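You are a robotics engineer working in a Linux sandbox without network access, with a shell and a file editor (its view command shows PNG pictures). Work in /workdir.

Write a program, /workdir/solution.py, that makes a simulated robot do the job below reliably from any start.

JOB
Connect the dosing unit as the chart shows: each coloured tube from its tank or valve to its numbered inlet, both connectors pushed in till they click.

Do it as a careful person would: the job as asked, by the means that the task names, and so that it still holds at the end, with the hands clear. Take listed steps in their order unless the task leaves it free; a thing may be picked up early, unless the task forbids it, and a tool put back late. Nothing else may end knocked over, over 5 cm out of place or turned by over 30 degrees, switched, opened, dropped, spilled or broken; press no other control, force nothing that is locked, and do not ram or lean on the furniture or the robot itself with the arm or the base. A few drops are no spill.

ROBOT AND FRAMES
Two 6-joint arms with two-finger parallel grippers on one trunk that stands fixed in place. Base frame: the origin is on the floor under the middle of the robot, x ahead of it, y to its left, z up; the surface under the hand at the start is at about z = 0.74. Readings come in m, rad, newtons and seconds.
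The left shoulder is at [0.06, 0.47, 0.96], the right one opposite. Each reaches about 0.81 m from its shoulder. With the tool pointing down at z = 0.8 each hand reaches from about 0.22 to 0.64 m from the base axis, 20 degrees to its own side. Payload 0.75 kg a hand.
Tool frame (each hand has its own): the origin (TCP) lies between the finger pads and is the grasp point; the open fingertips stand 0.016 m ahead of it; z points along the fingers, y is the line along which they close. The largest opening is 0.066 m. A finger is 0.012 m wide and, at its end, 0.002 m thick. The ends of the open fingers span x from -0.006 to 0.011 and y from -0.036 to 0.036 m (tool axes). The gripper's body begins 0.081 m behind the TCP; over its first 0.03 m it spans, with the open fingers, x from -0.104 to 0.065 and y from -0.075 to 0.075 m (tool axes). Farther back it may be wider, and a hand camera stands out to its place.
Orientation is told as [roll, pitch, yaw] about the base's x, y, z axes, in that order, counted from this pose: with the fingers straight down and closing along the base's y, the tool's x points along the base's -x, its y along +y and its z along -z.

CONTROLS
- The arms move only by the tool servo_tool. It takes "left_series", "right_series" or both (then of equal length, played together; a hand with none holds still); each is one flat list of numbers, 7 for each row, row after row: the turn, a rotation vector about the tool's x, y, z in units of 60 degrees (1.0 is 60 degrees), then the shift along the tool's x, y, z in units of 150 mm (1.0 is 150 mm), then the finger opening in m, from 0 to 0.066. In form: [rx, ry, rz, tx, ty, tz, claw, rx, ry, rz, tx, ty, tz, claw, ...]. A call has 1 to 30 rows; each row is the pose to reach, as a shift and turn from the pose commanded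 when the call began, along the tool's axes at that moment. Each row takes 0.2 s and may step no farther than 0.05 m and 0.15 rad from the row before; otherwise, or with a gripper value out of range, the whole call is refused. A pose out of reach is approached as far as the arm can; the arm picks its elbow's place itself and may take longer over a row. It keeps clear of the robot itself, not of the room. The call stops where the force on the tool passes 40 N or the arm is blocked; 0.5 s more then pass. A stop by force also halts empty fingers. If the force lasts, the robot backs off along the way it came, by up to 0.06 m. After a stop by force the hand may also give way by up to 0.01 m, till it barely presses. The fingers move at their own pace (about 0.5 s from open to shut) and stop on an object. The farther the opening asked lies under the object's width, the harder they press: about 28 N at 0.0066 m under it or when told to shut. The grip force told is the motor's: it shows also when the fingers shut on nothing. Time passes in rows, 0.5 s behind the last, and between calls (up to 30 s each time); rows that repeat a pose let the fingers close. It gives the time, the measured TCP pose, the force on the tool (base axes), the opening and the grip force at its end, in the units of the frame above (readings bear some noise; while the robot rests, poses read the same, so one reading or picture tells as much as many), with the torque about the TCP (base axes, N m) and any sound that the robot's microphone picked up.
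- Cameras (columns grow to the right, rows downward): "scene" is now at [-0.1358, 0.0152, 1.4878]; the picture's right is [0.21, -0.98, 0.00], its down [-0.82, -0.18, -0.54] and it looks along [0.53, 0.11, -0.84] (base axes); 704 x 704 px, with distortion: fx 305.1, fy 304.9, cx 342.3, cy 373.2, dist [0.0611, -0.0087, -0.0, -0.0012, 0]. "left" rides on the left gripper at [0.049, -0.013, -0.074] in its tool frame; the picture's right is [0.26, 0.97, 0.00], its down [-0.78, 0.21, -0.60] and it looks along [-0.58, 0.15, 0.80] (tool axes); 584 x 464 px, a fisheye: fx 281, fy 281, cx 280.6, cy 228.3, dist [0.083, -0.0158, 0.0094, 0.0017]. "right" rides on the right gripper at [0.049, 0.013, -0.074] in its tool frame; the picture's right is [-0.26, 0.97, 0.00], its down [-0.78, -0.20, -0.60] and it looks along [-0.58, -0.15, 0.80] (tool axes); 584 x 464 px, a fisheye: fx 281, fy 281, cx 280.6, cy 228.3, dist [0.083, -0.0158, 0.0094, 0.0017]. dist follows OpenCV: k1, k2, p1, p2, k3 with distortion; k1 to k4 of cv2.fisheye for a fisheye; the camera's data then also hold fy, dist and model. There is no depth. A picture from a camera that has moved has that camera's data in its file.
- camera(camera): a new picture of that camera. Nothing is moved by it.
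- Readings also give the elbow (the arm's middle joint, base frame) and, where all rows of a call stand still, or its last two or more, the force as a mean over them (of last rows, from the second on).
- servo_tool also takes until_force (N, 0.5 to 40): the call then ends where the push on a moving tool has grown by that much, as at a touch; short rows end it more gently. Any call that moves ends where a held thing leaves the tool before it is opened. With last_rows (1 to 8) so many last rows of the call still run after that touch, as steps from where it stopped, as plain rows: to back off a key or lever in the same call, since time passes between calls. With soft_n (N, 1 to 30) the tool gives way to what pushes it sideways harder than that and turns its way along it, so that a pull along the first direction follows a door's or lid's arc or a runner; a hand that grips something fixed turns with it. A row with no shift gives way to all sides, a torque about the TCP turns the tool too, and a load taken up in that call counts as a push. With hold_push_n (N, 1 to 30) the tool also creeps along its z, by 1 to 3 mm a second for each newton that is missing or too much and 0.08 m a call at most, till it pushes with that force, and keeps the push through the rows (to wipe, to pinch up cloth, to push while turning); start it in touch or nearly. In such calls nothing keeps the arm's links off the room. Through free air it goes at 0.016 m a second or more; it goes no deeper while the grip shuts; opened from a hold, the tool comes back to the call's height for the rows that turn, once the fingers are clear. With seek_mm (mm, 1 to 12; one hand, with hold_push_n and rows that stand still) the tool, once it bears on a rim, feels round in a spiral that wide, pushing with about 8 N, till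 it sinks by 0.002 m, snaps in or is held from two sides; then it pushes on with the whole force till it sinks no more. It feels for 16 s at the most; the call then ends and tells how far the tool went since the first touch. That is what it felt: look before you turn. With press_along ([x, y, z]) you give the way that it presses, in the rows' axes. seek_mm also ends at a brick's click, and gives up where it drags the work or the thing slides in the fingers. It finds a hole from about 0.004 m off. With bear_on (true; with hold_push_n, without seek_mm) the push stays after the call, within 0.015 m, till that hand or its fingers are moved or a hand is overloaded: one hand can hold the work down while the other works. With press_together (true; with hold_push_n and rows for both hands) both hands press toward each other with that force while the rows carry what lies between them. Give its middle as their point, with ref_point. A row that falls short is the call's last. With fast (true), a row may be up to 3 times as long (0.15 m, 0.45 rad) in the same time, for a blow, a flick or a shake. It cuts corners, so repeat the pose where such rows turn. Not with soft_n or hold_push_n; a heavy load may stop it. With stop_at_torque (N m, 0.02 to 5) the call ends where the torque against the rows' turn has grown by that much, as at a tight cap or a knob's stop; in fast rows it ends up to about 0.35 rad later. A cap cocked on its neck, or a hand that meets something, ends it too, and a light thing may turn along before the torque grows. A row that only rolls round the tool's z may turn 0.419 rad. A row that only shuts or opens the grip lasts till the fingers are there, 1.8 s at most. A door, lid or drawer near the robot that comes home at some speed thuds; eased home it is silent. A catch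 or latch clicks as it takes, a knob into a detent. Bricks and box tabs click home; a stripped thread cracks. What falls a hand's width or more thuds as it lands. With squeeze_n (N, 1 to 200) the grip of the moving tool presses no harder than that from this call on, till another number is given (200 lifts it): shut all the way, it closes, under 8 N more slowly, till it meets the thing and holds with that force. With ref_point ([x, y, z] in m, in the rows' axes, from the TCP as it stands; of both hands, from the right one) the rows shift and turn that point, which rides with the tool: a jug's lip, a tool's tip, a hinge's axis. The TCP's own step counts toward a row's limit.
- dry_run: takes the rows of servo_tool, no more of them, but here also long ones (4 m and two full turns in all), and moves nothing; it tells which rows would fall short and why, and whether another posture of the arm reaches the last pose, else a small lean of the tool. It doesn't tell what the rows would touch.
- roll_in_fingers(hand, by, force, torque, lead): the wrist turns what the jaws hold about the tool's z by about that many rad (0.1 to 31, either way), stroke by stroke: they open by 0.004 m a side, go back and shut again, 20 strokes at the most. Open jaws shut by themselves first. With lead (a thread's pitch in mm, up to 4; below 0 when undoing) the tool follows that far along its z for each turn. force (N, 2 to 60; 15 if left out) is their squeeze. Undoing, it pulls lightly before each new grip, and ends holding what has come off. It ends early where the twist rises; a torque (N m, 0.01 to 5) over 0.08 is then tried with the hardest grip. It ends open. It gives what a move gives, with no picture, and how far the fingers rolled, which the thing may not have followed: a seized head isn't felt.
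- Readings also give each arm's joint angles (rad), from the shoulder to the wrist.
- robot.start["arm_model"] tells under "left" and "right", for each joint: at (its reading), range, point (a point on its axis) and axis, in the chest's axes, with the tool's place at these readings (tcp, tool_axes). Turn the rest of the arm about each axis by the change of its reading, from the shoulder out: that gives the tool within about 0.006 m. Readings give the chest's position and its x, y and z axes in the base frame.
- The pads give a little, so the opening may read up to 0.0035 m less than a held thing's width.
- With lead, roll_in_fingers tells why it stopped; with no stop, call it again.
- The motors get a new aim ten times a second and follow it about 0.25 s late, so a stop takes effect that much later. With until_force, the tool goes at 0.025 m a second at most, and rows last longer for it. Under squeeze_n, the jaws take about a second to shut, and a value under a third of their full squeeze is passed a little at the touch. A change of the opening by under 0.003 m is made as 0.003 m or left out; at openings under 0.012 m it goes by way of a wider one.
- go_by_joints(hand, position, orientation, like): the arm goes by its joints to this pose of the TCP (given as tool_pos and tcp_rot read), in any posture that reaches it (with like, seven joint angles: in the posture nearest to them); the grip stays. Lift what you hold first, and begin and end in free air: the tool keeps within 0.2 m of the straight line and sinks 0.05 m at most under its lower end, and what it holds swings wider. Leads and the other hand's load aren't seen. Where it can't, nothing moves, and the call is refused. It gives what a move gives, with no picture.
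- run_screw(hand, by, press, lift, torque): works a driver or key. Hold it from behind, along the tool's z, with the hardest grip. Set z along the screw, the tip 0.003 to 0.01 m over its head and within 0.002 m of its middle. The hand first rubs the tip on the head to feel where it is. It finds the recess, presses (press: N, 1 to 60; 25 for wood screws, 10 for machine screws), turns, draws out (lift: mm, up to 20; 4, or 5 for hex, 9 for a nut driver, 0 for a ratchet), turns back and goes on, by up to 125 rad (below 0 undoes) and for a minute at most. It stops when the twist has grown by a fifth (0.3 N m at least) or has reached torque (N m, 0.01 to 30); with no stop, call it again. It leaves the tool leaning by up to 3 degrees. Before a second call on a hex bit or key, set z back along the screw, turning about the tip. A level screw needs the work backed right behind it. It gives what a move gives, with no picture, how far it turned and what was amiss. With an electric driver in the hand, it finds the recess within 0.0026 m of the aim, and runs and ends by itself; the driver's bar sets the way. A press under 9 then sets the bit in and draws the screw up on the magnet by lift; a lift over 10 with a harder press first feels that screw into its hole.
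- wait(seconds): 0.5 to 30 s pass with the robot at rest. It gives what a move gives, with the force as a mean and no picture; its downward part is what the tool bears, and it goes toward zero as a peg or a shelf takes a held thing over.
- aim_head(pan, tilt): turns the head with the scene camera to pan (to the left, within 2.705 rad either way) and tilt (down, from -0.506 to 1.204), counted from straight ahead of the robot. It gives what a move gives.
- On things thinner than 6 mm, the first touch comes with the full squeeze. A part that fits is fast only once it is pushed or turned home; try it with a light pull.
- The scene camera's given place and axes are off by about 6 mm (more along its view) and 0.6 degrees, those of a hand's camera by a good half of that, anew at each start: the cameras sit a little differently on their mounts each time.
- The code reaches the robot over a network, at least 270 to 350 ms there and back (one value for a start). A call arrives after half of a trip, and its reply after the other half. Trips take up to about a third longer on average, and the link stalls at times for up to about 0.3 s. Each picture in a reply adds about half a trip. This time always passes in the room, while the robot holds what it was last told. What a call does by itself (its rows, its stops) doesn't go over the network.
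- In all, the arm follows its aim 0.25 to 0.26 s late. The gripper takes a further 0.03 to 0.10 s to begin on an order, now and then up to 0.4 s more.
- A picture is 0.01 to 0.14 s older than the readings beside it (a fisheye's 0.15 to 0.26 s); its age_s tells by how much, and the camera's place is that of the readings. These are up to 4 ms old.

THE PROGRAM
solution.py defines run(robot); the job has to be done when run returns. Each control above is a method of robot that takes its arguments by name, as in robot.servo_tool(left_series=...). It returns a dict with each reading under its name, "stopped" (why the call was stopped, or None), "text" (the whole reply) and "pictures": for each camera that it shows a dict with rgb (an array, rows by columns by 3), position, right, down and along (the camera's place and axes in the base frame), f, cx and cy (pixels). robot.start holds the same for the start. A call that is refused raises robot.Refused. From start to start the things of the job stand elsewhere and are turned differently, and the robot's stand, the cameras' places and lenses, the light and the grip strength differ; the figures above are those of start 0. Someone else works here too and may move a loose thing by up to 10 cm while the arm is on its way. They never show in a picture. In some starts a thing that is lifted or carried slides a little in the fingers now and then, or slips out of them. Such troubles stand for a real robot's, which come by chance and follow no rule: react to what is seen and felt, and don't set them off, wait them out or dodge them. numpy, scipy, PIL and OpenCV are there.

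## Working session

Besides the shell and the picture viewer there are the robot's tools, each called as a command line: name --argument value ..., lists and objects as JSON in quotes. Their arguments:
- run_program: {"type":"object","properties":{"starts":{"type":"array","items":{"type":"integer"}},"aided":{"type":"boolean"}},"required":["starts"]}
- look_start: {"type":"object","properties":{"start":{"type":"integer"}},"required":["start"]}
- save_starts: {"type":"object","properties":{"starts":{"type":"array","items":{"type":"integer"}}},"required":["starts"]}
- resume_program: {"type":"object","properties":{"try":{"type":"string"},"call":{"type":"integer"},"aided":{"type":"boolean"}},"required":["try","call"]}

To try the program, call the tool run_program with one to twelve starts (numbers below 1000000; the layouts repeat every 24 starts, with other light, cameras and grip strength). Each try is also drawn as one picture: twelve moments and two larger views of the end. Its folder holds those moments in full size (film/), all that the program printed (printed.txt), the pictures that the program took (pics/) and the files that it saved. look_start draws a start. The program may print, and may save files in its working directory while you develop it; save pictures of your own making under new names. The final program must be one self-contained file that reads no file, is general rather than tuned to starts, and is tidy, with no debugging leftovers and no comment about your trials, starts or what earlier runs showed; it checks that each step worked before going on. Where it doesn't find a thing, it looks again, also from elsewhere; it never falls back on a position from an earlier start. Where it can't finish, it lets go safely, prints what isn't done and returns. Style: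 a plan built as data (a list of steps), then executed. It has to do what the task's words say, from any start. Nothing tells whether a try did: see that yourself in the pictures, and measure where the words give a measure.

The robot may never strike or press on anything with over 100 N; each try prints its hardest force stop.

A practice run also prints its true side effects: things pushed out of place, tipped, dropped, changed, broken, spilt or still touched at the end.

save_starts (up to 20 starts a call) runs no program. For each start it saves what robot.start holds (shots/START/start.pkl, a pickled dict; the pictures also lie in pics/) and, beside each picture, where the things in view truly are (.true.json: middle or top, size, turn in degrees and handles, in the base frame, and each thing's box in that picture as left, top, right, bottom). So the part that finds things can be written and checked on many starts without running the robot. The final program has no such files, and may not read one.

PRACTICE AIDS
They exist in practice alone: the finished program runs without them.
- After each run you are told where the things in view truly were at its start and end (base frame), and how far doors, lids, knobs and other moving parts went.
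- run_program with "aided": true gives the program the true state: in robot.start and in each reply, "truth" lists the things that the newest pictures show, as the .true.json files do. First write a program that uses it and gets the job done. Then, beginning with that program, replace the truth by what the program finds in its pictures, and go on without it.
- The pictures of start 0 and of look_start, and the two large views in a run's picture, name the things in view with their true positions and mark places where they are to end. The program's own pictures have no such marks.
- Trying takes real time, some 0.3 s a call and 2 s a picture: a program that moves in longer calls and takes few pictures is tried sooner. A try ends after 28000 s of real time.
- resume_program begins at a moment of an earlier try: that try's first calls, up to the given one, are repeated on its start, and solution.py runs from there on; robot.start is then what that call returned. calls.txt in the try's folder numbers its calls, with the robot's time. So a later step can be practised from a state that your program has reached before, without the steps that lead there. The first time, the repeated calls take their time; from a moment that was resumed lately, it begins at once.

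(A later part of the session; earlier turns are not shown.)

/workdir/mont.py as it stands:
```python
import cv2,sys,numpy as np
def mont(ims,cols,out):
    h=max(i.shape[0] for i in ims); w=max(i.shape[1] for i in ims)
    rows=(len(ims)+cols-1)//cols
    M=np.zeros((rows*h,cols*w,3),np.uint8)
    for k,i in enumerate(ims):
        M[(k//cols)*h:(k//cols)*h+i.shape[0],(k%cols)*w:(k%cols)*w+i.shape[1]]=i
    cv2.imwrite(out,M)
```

View /workdir/v/a.png

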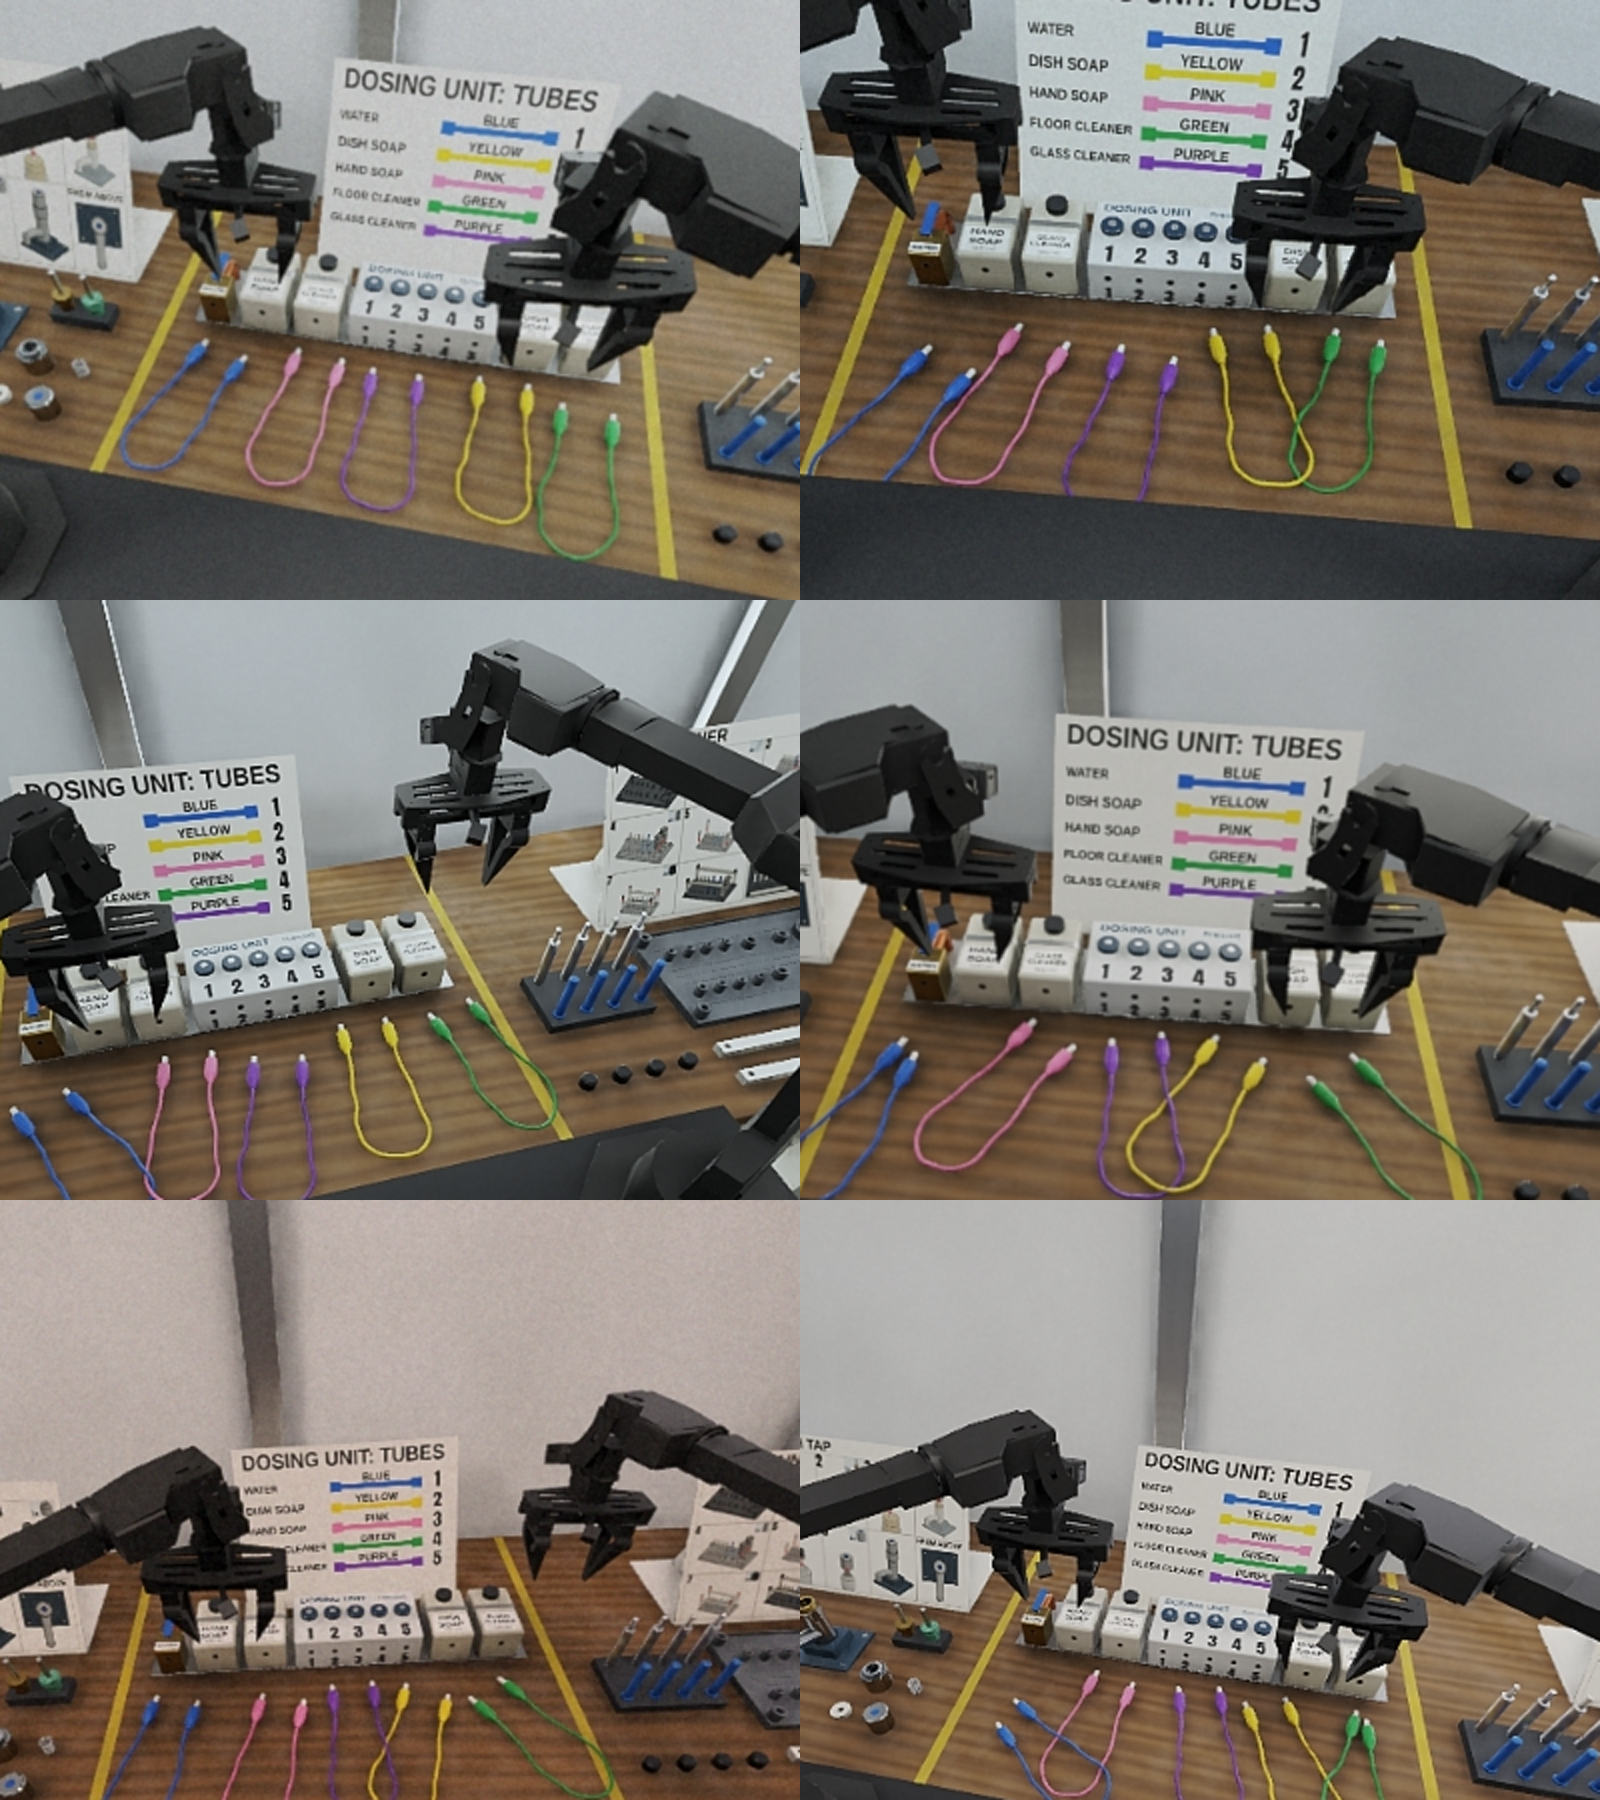

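View /workdir/v/b.png

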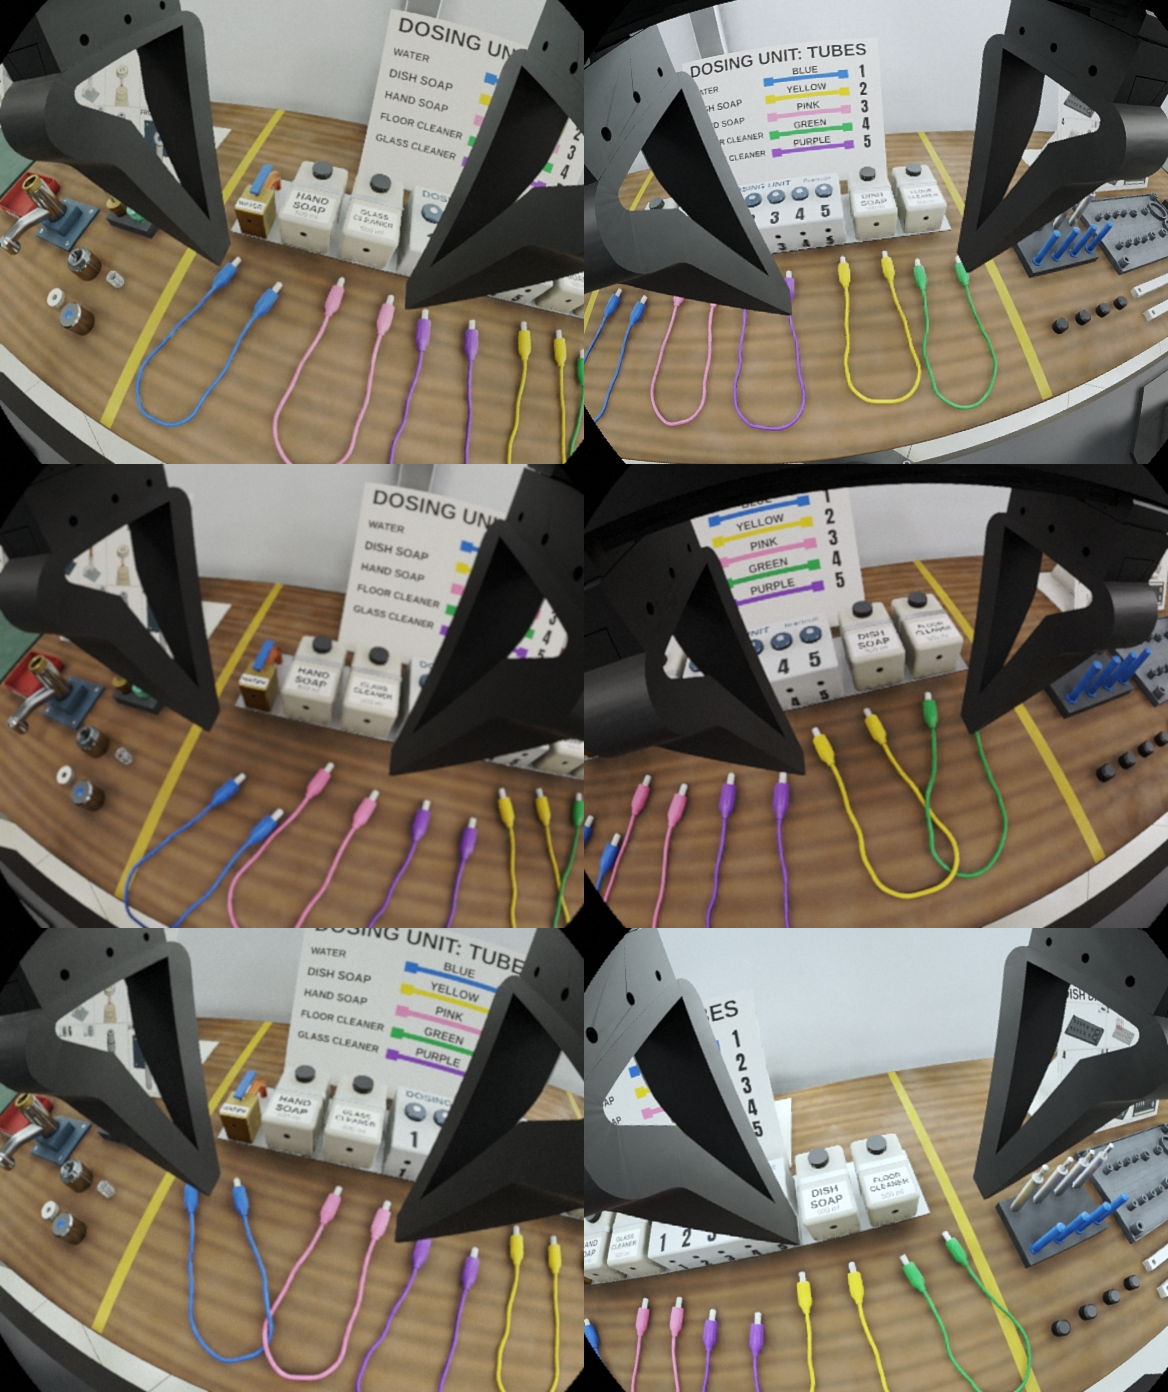

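```bash
cd /workdir; python3 -c "
from mont import *
ims=[cv2.resize(cv2.imread(f'shots/{s}/pics/000_scene.png')[130:480,150:580],None,fx=1.5,fy=1.5,interpolation=cv2.INTER_CUBIC) for s in range(6,24)]
mont(ims[:9],3,'v/a.png');mont(ims[9:],3,'v/b.png')
import json,pickle
for s in range(24):
    t=json.load(open(f'shots/{s}/pics/000_scene.true.json'))['things']
    st=pickle.load(open(f'shots/{s}/start.pkl','rb'))
    print(s,st['left_tool_pos'],st['right_tool_pos'],st['chest position'],st['head pan, tilt'], st['pictures']['scene']['position'],st['pictures']['scene']['f'],st['pictures']['left']['f'], st['arm_model']['left']['point'][1])
    print('   ',[(x['name'].split()[0],x['centre'],x['yaw']) for x in t if 'conn' in x['name']], set(x['name'] for x in t if 'conn' not in x['name'] and 'tube' not in x['name']))
"
```

```text
0 [0.3644, 0.2035, 1.0263] [0.2643, -0.1148, 1.0643] [0.0, 0.0001, 0.9601] [0.211, 1.002] [-0.1358  0.0152  1.4878] 305.1 281.0 [0.06, 0.47, 0.0]
    [('green', [0.439, -0.217, 0.748], -95.0), ('green', [0.432, -0.289, 0.748], -95.0), ('pink', [0.466, 0.192, 0.748], -96.0), ('pink', [0.459, 0.121, 0.748], -96.0), ('blue', [0.455, 0.346, 0.748], -106.0), ('blue', [0.435, 0.277, 0.748], -106.0), ('yellow', [0.465, -0.096, 0.748], -91.0), ('yellow', [0.464, -0.168, 0.748], -91.0), ('purple', [0.45, 0.067, 0.748], -89.0), ('purple', [0.451, -0.005, 0.748], -89.0)] {'return spring'}
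1 [0.3601, 0.2105, 1.042] [0.3325, -0.1166, 0.9867] [-0.0, 0.0001, 0.9599] [0.084, 1.038] [-0.1371  0.0058  1.4851] 342.1 281.0 [0.06, 0.47, 0.0]
    [('green', [0.468, -0.215, 0.748], -104.0), ('green', [0.453, -0.272, 0.748], -104.0), ('pink', [0.44, 0.213, 0.748], -110.0), ('pink', [0.415, 0.145, 0.748], -110.0), ('blue', [0.394, 0.328, 0.748], -117.0), ('blue', [0.361, 0.264, 0.748], -117.0), ('yellow', [0.454, -0.063, 0.748], -76.0), ('yellow', [0.465, -0.135, 0.748], -80.0), ('purple', [0.416, 0.068, 0.748], -101.0), ('purple', [0.402, -0.003, 0.748], -101.0)] {'cup peg'}
2 [0.3441, 0.0744, 1.0131] [0.4088, -0.3056, 1.0658] [0.0, -0.0, 0.96] [-0.239, 0.902] [-0.1303 -0.0187  1.4952] 313.5 281.0 [0.06, 0.47, 0.0]
    [('green', [0.445, -0.348, 0.748], -77.0), ('green', [0.461, -0.419, 0.748], -77.0), ('pink', [0.459, 0.075, 0.748], -100.0), ('pink', [0.453, 0.007, 0.748], -100.0), ('blue', [0.421, 0.267, 0.748], -62.0), ('blue', [0.438, 0.197, 0.748], -57.0), ('yellow', [0.457, -0.198, 0.748], -93.0), ('yellow', [0.453, -0.27, 0.748], -93.0), ('purple', [0.428, -0.052, 0.748], -102.0), ('purple', [0.413, -0.122, 0.748], -102.0)] {'corner post'}
3 [0.3622, 0.2078, 1.0243] [0.3262, -0.1348, 1.0124] [0.0001, 0.0, 0.9601] [0.093, 0.897] [-0.1281  0.0074  1.4956] 358.2 281.0 [0.06, 0.47, 0.0]
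    [('green', [0.415, -0.203, 0.748], -55.0), ('green', [0.457, -0.262, 0.748], -55.0), ('pink', [0.479, 0.197, 0.748], -118.0), ('pink', [0.439, 0.138, 0.748], -122.0), ('blue', [0.429, 0.361, 0.748], -113.0), ('blue', [0.405, 0.334, 0.748], -99.0), ('yellow', [0.472, -0.055, 0.748], -118.0), ('yellow', [0.438, -0.117, 0.748], -116.0), ('purple', [0.45, 0.071, 0.748], -85.0), ('purple', [0.468, 0.005, 0.749], -85.0)] {'cup peg'}
4 [0.3405, 0.0932, 1.0387] [0.4355, -0.3444, 1.0273] [0.0001, -0.0, 0.9599] [-0.054, 0.824] [-0.1236 -0.0044  1.5017] 277.0 281.0 [0.06, 0.47, 0.0]
    [('green', [0.414, -0.293, 0.748], -57.0), ('green', [0.453, -0.353, 0.748], -57.0), ('pink', [0.438, 0.082, 0.748], -103.0), ('pink', [0.422, 0.011, 0.748], -103.0), ('blue', [0.446, 0.261, 0.748], -102.0), ('blue', [0.431, 0.19, 0.748], -102.0), ('yellow', [0.445, -0.164, 0.748], -111.0), ('yellow', [0.418, -0.231, 0.748], -112.0), ('purple', [0.449, -0.045, 0.748], -90.0), ('purple', [0.454, -0.115, 0.749], -90.0)] {'corner post'}
5 [0.3578, 0.2164, 1.0536] [0.3316, -0.1198, 1.0275] [0.0001, 0.0002, 0.9598] [0.216, 0.829] [-0.1258  0.0179  1.5012] 266.9 281.0 [0.06, 0.47, 0.0]
    [('green', [0.464, -0.243, 0.748], -104.0), ('green', [0.448, -0.265, 0.748], -88.0), ('pink', [0.458, 0.207, 0.748], -100.0), ('pink', [0.445, 0.136, 0.748], -98.0), ('blue', [0.323, 0.318, 0.748], -41.0), ('blue', [0.379, 0.305, 0.749], -32.0), ('yellow', [0.444, -0.076, 0.748], -69.0), ('yellow', [0.468, -0.142, 0.748], -69.0), ('purple', [0.452, 0.046, 0.748], -78.0), ('purple', [0.467, -0.025, 0.748], -78.0)] {'cup peg'}
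6 [0.3789, 0.1748, 0.9874] [0.2737, -0.09, 1.0667] [0.0, -0.0001, 0.96] [0.063, 0.944] [-0.1307  0.0048  1.4919] 315.2 281.0 [0.06, 0.47, 0.0]
    [('green', [0.4, -0.192, 0.748], -85.0), ('green', [0.406, -0.264, 0.748], -85.0), ('pink', [0.458, 0.203, 0.748], -116.0), ('pink', [0.427, 0.138, 0.748], -116.0), ('blue', [0.425, 0.338, 0.748], -127.0), ('blue', [0.382, 0.28, 0.748], -127.0), ('yellow', [0.44, -0.084, 0.748], -93.0), ('yellow', [0.436, -0.156, 0.748], -93.0), ('purple', [0.453, 0.085, 0.748], -100.0), ('purple', [0.44, 0.014, 0.748], -100.0)] {'return spring'}
7 [0.3155, 0.1602, 1.0842] [0.329, -0.1256, 0.9865] [-0.0001, -0.0, 0.9599] [0.096, 0.812] [-0.1232  0.008   1.5027] 301.2 281.0 [0.06, 0.47, 0.0]
    [('green', [0.407, -0.19, 0.749], -107.0), ('green', [0.392, -0.268, 0.748], -109.0), ('pink', [0.408, 0.18, 0.748], -115.0), ('pink', [0.377, 0.115, 0.748], -115.0), ('blue', [0.453, 0.337, 0.748], -95.0), ('blue', [0.446, 0.265, 0.748], -95.0), ('yellow', [0.458, -0.084, 0.748], -89.0), ('yellow', [0.458, -0.159, 0.748], -89.0), ('purple', [0.403, 0.041, 0.748], -85.0), ('purple', [0.41, -0.031, 0.748], -85.0)] {'cup peg'}
8 [0.359, 0.2136, 1.0253] [0.3487, -0.0527, 0.9853] [0.0001, 0.0001, 0.96] [0.267, 1.033] [-0.1389  0.0185  1.4855] 361.8 281.0 [0.06, 0.47, 0.0]
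    [('green', [0.425, -0.131, 0.748], -93.0), ('green', [0.421, -0.203, 0.748], -93.0), ('pink', [0.45, 0.222, 0.748], -86.0), ('pink', [0.455, 0.15, 0.748], -86.0), ('blue', [0.43, 0.416, 0.748], -82.0), ('blue', [0.439, 0.344, 0.748], -82.0), ('yellow', [0.452, 0.078, 0.748], -87.0), ('yellow', [0.455, 0.006, 0.748], -87.0), ('purple', [0.44, 0.115, 0.748], -87.0), ('purple', [0.443, 0.043, 0.748], -89.0)] {'cup peg'}
9 [0.327, 0.1326, 1.0348] [0.3317, -0.1187, 1.0189] [0.0, -0.0001, 0.9599] [0.108, 0.789] [-0.1223  0.0091  1.5045] 285.7 281.0 [0.06, 0.47, 0.0]
    [('green', [0.42, -0.232, 0.748], -94.0), ('green', [0.412, -0.303, 0.748], -96.0), ('pink', [0.445, 0.192, 0.748], -76.0), ('pink', [0.463, 0.123, 0.748], -75.0), ('blue', [0.459, 0.322, 0.748], -116.0), ('blue', [0.427, 0.257, 0.748], -116.0), ('yellow', [0.471, -0.126, 0.748], -87.0), ('yellow', [0.481, -0.193, 0.748], -89.0), ('purple', [0.417, 0.048, 0.75], 116.0), ('purple', [0.417, -0.023, 0.748], 66.0)] {'cup peg'}
10 [0.3459, 0.0664, 0.9856] [0.4023, -0.3028, 1.0812] [0.0001, -0.0, 0.96] [-0.049, 0.929] [-0.1296 -0.0038  1.4932] 337.1 281.0 [0.06, 0.47, 0.0]
    [('green', [0.423, -0.307, 0.748], -95.0), ('green', [0.417, -0.378, 0.748], -95.0), ('pink', [0.431, 0.106, 0.748], -83.0), ('pink', [0.439, 0.034, 0.748], -83.0), ('blue', [0.379, 0.232, 0.748], -73.0), ('blue', [0.401, 0.163, 0.748], -73.0), ('yellow', [0.395, -0.182, 0.748], -90.0), ('yellow', [0.409, -0.25, 0.748], -91.0), ('purple', [0.413, -0.019, 0.748], -69.0), ('purple', [0.419, -0.087, 0.748], -72.0)] {'corner post'}
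11 [0.3574, 0.298, 1.0956] [0.3481, -0.0516, 1.0288] [0.0001, 0.0, 0.9601] [-0.007, 0.881] [-1.2680e-01 -5.0000e-04  1.4969e+00] 268.8 281.0 [0.06, 0.47, 0.0]
    [('green', [0.441, -0.167, 0.748], -102.0), ('green', [0.425, -0.237, 0.748], -102.0), ('pink', [0.425, 0.244, 0.748], -111.0), ('pink', [0.415, 0.17, 0.748], -110.0), ('blue', [0.425, 0.416, 0.748], -79.0), ('blue', [0.429, 0.348, 0.748], -80.0), ('yellow', [0.407, -0.006, 0.748], -102.0), ('yellow', [0.393, -0.076, 0.748], -102.0), ('purple', [0.464, 0.114, 0.748], -109.0), ('purple', [0.441, 0.046, 0.748], -109.0)] {'cup peg'}
12 [0.3223, 0.1448, 1.0234] [0.3297, -0.1239, 0.9866] [0.0, -0.0001, 0.96] [0.059, 1.03] [-0.1364  0.0042  1.4857] 272.5 281.0 [0.06, 0.47, 0.0]
    [('green', [0.43, -0.245, 0.748], -78.0), ('green', [0.445, -0.315, 0.748], -78.0), ('pink', [0.433, 0.183, 0.748], -90.0), ('pink', [0.424, 0.109, 0.748], -89.0), ('blue', [0.436, 0.36, 0.748], -87.0), ('blue', [0.44, 0.288, 0.748], -87.0), ('yellow', [0.434, -0.084, 0.748], -72.0), ('yellow', [0.456, -0.153, 0.748], -72.0), ('purple', [0.406, 0.07, 0.749], -97.0), ('purple', [0.415, 0.001, 0.748], -95.0)] {'cup peg'}
13 [0.3097, 0.172, 1.0966] [0.3314, -0.1201, 0.9871] [0.0001, -0.0, 0.9601] [0.03, 0.89] [-0.1273  0.0023  1.4963] 363.0 281.0 [0.06, 0.47, 0.0]
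    [('green', [0.475, -0.209, 0.748], -88.0), ('green', [0.478, -0.281, 0.748], -88.0), ('pink', [0.458, 0.198, 0.748], -75.0), ('pink', [0.475, 0.129, 0.749], -77.0), ('blue', [0.458, 0.348, 0.748], -87.0), ('blue', [0.462, 0.276, 0.748], -87.0), ('yellow', [0.413, -0.081, 0.748], -96.0), ('yellow', [0.405, -0.153, 0.748], -96.0), ('purple', [0.471, 0.079, 0.748], -116.0), ('purple', [0.438, 0.015, 0.748], -115.0)] {'cup peg'}
14 [0.3106, 0.1695, 1.0672] [0.3415, -0.0883, 1.0418] [0.0001, -0.0001, 0.9602] [0.007, 1.012] [-1.350e-01  5.000e-04  1.487e+00] 324.2 281.0 [0.06, 0.47, 0.0]
    [('green', [0.431, -0.221, 0.748], -83.0), ('green', [0.439, -0.293, 0.748], -83.0), ('pink', [0.416, 0.189, 0.748], -55.0), ('pink', [0.458, 0.13, 0.748], -55.0), ('blue', [0.407, 0.339, 0.748], -94.0), ('blue', [0.402, 0.268, 0.748], -94.0), ('yellow', [0.48, -0.085, 0.748], -97.0), ('yellow', [0.471, -0.156, 0.748], -97.0), ('purple', [0.413, 0.054, 0.748], -100.0), ('purple', [0.398, -0.015, 0.748], -102.0)] {'cup peg'}
15 [0.2822, 0.0584, 1.0734] [0.3493, -0.229, 1.0539] [-0.0, 0.0, 0.9598] [-0.201, 1.018] [-0.1369 -0.0143  1.4865] 258.8 281.0 [0.06, 0.47, 0.0]
    [('green', [0.453, -0.317, 0.748], -89.0), ('green', [0.455, -0.389, 0.748], -89.0), ('pink', [0.448, 0.074, 0.748], -81.0), ('pink', [0.457, 0.021, 0.748], -75.0), ('blue', [0.419, 0.214, 0.748], -61.0), ('blue', [0.434, 0.143, 0.748], -62.0), ('yellow', [0.444, -0.153, 0.748], -112.0), ('yellow', [0.406, -0.216, 0.748], -110.0), ('purple', [0.413, -0.027, 0.748], -73.0), ('purple', [0.452, -0.083, 0.749], -69.0)] {'cup peg'}
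16 [0.3083, 0.1728, 1.0745] [0.3355, -0.1078, 0.9864] [0.0001, 0.0001, 0.96] [0.03, 0.892] [-0.1274  0.0024  1.4961] 271.1 281.0 [0.06, 0.47, 0.0]
    [('green', [0.453, -0.196, 0.748], -100.0), ('green', [0.441, -0.267, 0.748], -100.0), ('pink', [0.407, 0.188, 0.748], -64.0), ('pink', [0.435, 0.124, 0.748], -63.0), ('blue', [0.411, 0.339, 0.748], -77.0), ('blue', [0.427, 0.269, 0.748], -77.0), ('yellow', [0.414, -0.05, 0.748], -111.0), ('yellow', [0.414, -0.115, 0.748], -108.0), ('purple', [0.429, 0.054, 0.749], -102.0), ('purple', [0.407, -0.006, 0.748], -99.0)] {'cup peg'}
17 [0.3106, 0.1687, 1.0613] [0.3809, -0.1694, 0.9864] [-0.0002, -0.0, 0.96] [0.045, 0.812] [-0.123   0.0038  1.5026] 270.0 281.0 [0.06, 0.47, 0.0]
    [('green', [0.445, -0.222, 0.748], -107.0), ('green', [0.424, -0.291, 0.748], -107.0), ('pink', [0.424, 0.21, 0.748], -80.0), ('pink', [0.437, 0.139, 0.748], -80.0), ('blue', [0.427, 0.336, 0.748], -86.0), ('blue', [0.431, 0.264, 0.748], -86.0), ('yellow', [0.433, -0.058, 0.749], -111.0), ('yellow', [0.411, -0.128, 0.748], -109.0), ('purple', [0.412, 0.081, 0.748], -78.0), ('purple', [0.429, 0.011, 0.748], -79.0)] {'cup peg'}
18 [0.3175, 0.1549, 1.0459] [0.3317, -0.1195, 1.0471] [-0.0, -0.0, 0.96] [0.236, 0.815] [-0.1254  0.0196  1.5024] 285.9 281.0 [0.06, 0.47, 0.0]
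    [('green', [0.474, -0.225, 0.748], -95.0), ('green', [0.468, -0.297, 0.748], -95.0), ('pink', [0.396, 0.18, 0.748], -93.0), ('pink', [0.392, 0.108, 0.748], -93.0), ('blue', [0.466, 0.368, 0.748], -121.0), ('blue', [0.429, 0.306, 0.748], -121.0), ('yellow', [0.418, -0.07, 0.748], -83.0), ('yellow', [0.427, -0.142, 0.748], -83.0), ('purple', [0.451, 0.056, 0.748], -96.0), ('purple', [0.443, -0.015, 0.748], -96.0)] {'cup peg'}
19 [0.3094, 0.1707, 1.089] [0.3288, -0.1277, 1.0276] [-0.0001, 0.0001, 0.9599] [0.054, 1.007] [-0.1348  0.004   1.4873] 326.3 281.0 [0.06, 0.47, 0.0]
    [('green', [0.47, -0.206, 0.748], -84.0), ('green', [0.478, -0.278, 0.748], -84.0), ('pink', [0.382, 0.199, 0.748], -67.0), ('pink', [0.41, 0.132, 0.748], -67.0), ('blue', [0.452, 0.378, 0.748], -82.0), ('blue', [0.462, 0.307, 0.748], -82.0), ('yellow', [0.433, -0.07, 0.748], -106.0), ('yellow', [0.414, -0.133, 0.748], -103.0), ('purple', [0.393, 0.068, 0.748], -76.0), ('purple', [0.404, 0.009, 0.748], -71.0)] {'cup peg'}
20 [0.3565, 0.218, 1.0455] [0.3295, -0.1246, 0.9866] [0.0001, 0.0, 0.96] [-0.129, 0.834] [-0.1248 -0.0106  1.5009] 305.0 281.0 [0.06, 0.47, 0.0]
    [('green', [0.403, -0.226, 0.748], -62.0), ('green', [0.437, -0.29, 0.748], -62.0), ('pink', [0.363, 0.188, 0.748], -67.0), ('pink', [0.404, 0.125, 0.749], -69.0), ('blue', [0.375, 0.313, 0.748], -60.0), ('blue', [0.406, 0.249, 0.748], -64.0), ('yellow', [0.43, -0.063, 0.748], -69.0), ('yellow', [0.456, -0.13, 0.748], -69.0), ('purple', [0.418, 0.07, 0.748], -92.0), ('purple', [0.422, 0.002, 0.748], -90.0)] {'cup peg'}
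21 [0.2838, 0.0526, 1.0404] [0.3788, -0.2439, 1.049] [-0.0001, 0.0001, 0.96] [-0.157, 0.937] [-0.1311 -0.0121  1.4926] 357.2 281.0 [0.06, 0.47, 0.0]
    [('green', [0.44, -0.282, 0.748], -120.0), ('green', [0.403, -0.344, 0.748], -121.0), ('pink', [0.394, 0.086, 0.748], -83.0), ('pink', [0.402, 0.014, 0.748], -83.0), ('blue', [0.455, 0.224, 0.748], -101.0), ('blue', [0.441, 0.153, 0.748], -101.0), ('yellow', [0.402, -0.144, 0.748], -94.0), ('yellow', [0.389, -0.217, 0.748], -97.0), ('purple', [0.457, -0.036, 0.748], -89.0), ('purple', [0.459, -0.108, 0.748], -90.0)] {'cup peg'}
22 [0.2673, 0.1107, 1.0813] [0.3551, -0.2189, 1.0116] [-0.0002, -0.0001, 0.9598] [0.003, 0.819] [-1.233e-01  4.000e-04  1.502e+00] 355.4 281.0 [0.06, 0.47, 0.0]
    [('green', [0.455, -0.281, 0.748], -91.0), ('green', [0.454, -0.353, 0.748], -91.0), ('pink', [0.418, 0.134, 0.748], -103.0), ('pink', [0.402, 0.063, 0.748], -103.0), ('blue', [0.422, 0.296, 0.748], -90.0), ('blue', [0.422, 0.224, 0.748], -90.0), ('yellow', [0.397, -0.11, 0.748], -76.0), ('yellow', [0.414, -0.18, 0.748], -76.0), ('purple', [0.421, 0.005, 0.748], -101.0), ('purple', [0.408, -0.066, 0.748], -101.0)] {'cup peg'}
23 [0.31, 0.1704, 1.0911] [0.3379, -0.0991, 0.9864] [-0.0001, 0.0001, 0.96] [-0.148, 1.089] [-0.1411 -0.0097  1.4817] 305.1 281.0 [0.06, 0.47, 0.0]
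    [('green', [0.439, -0.225, 0.748], -68.0), ('green', [0.465, -0.292, 0.748], -68.0), ('pink', [0.39, 0.192, 0.748], -65.0), ('pink', [0.421, 0.126, 0.749], -66.0), ('blue', [0.425, 0.321, 0.748], -54.0), ('blue', [0.468, 0.263, 0.748], -54.0), ('yellow', [0.422, -0.054, 0.748], -73.0), ('yellow', [0.442, -0.123, 0.748], -73.0), ('purple', [0.438, 0.063, 0.748], -102.0), ('purple', [0.366, -0.019, 0.748], -116.0)] {'cup peg'}
```

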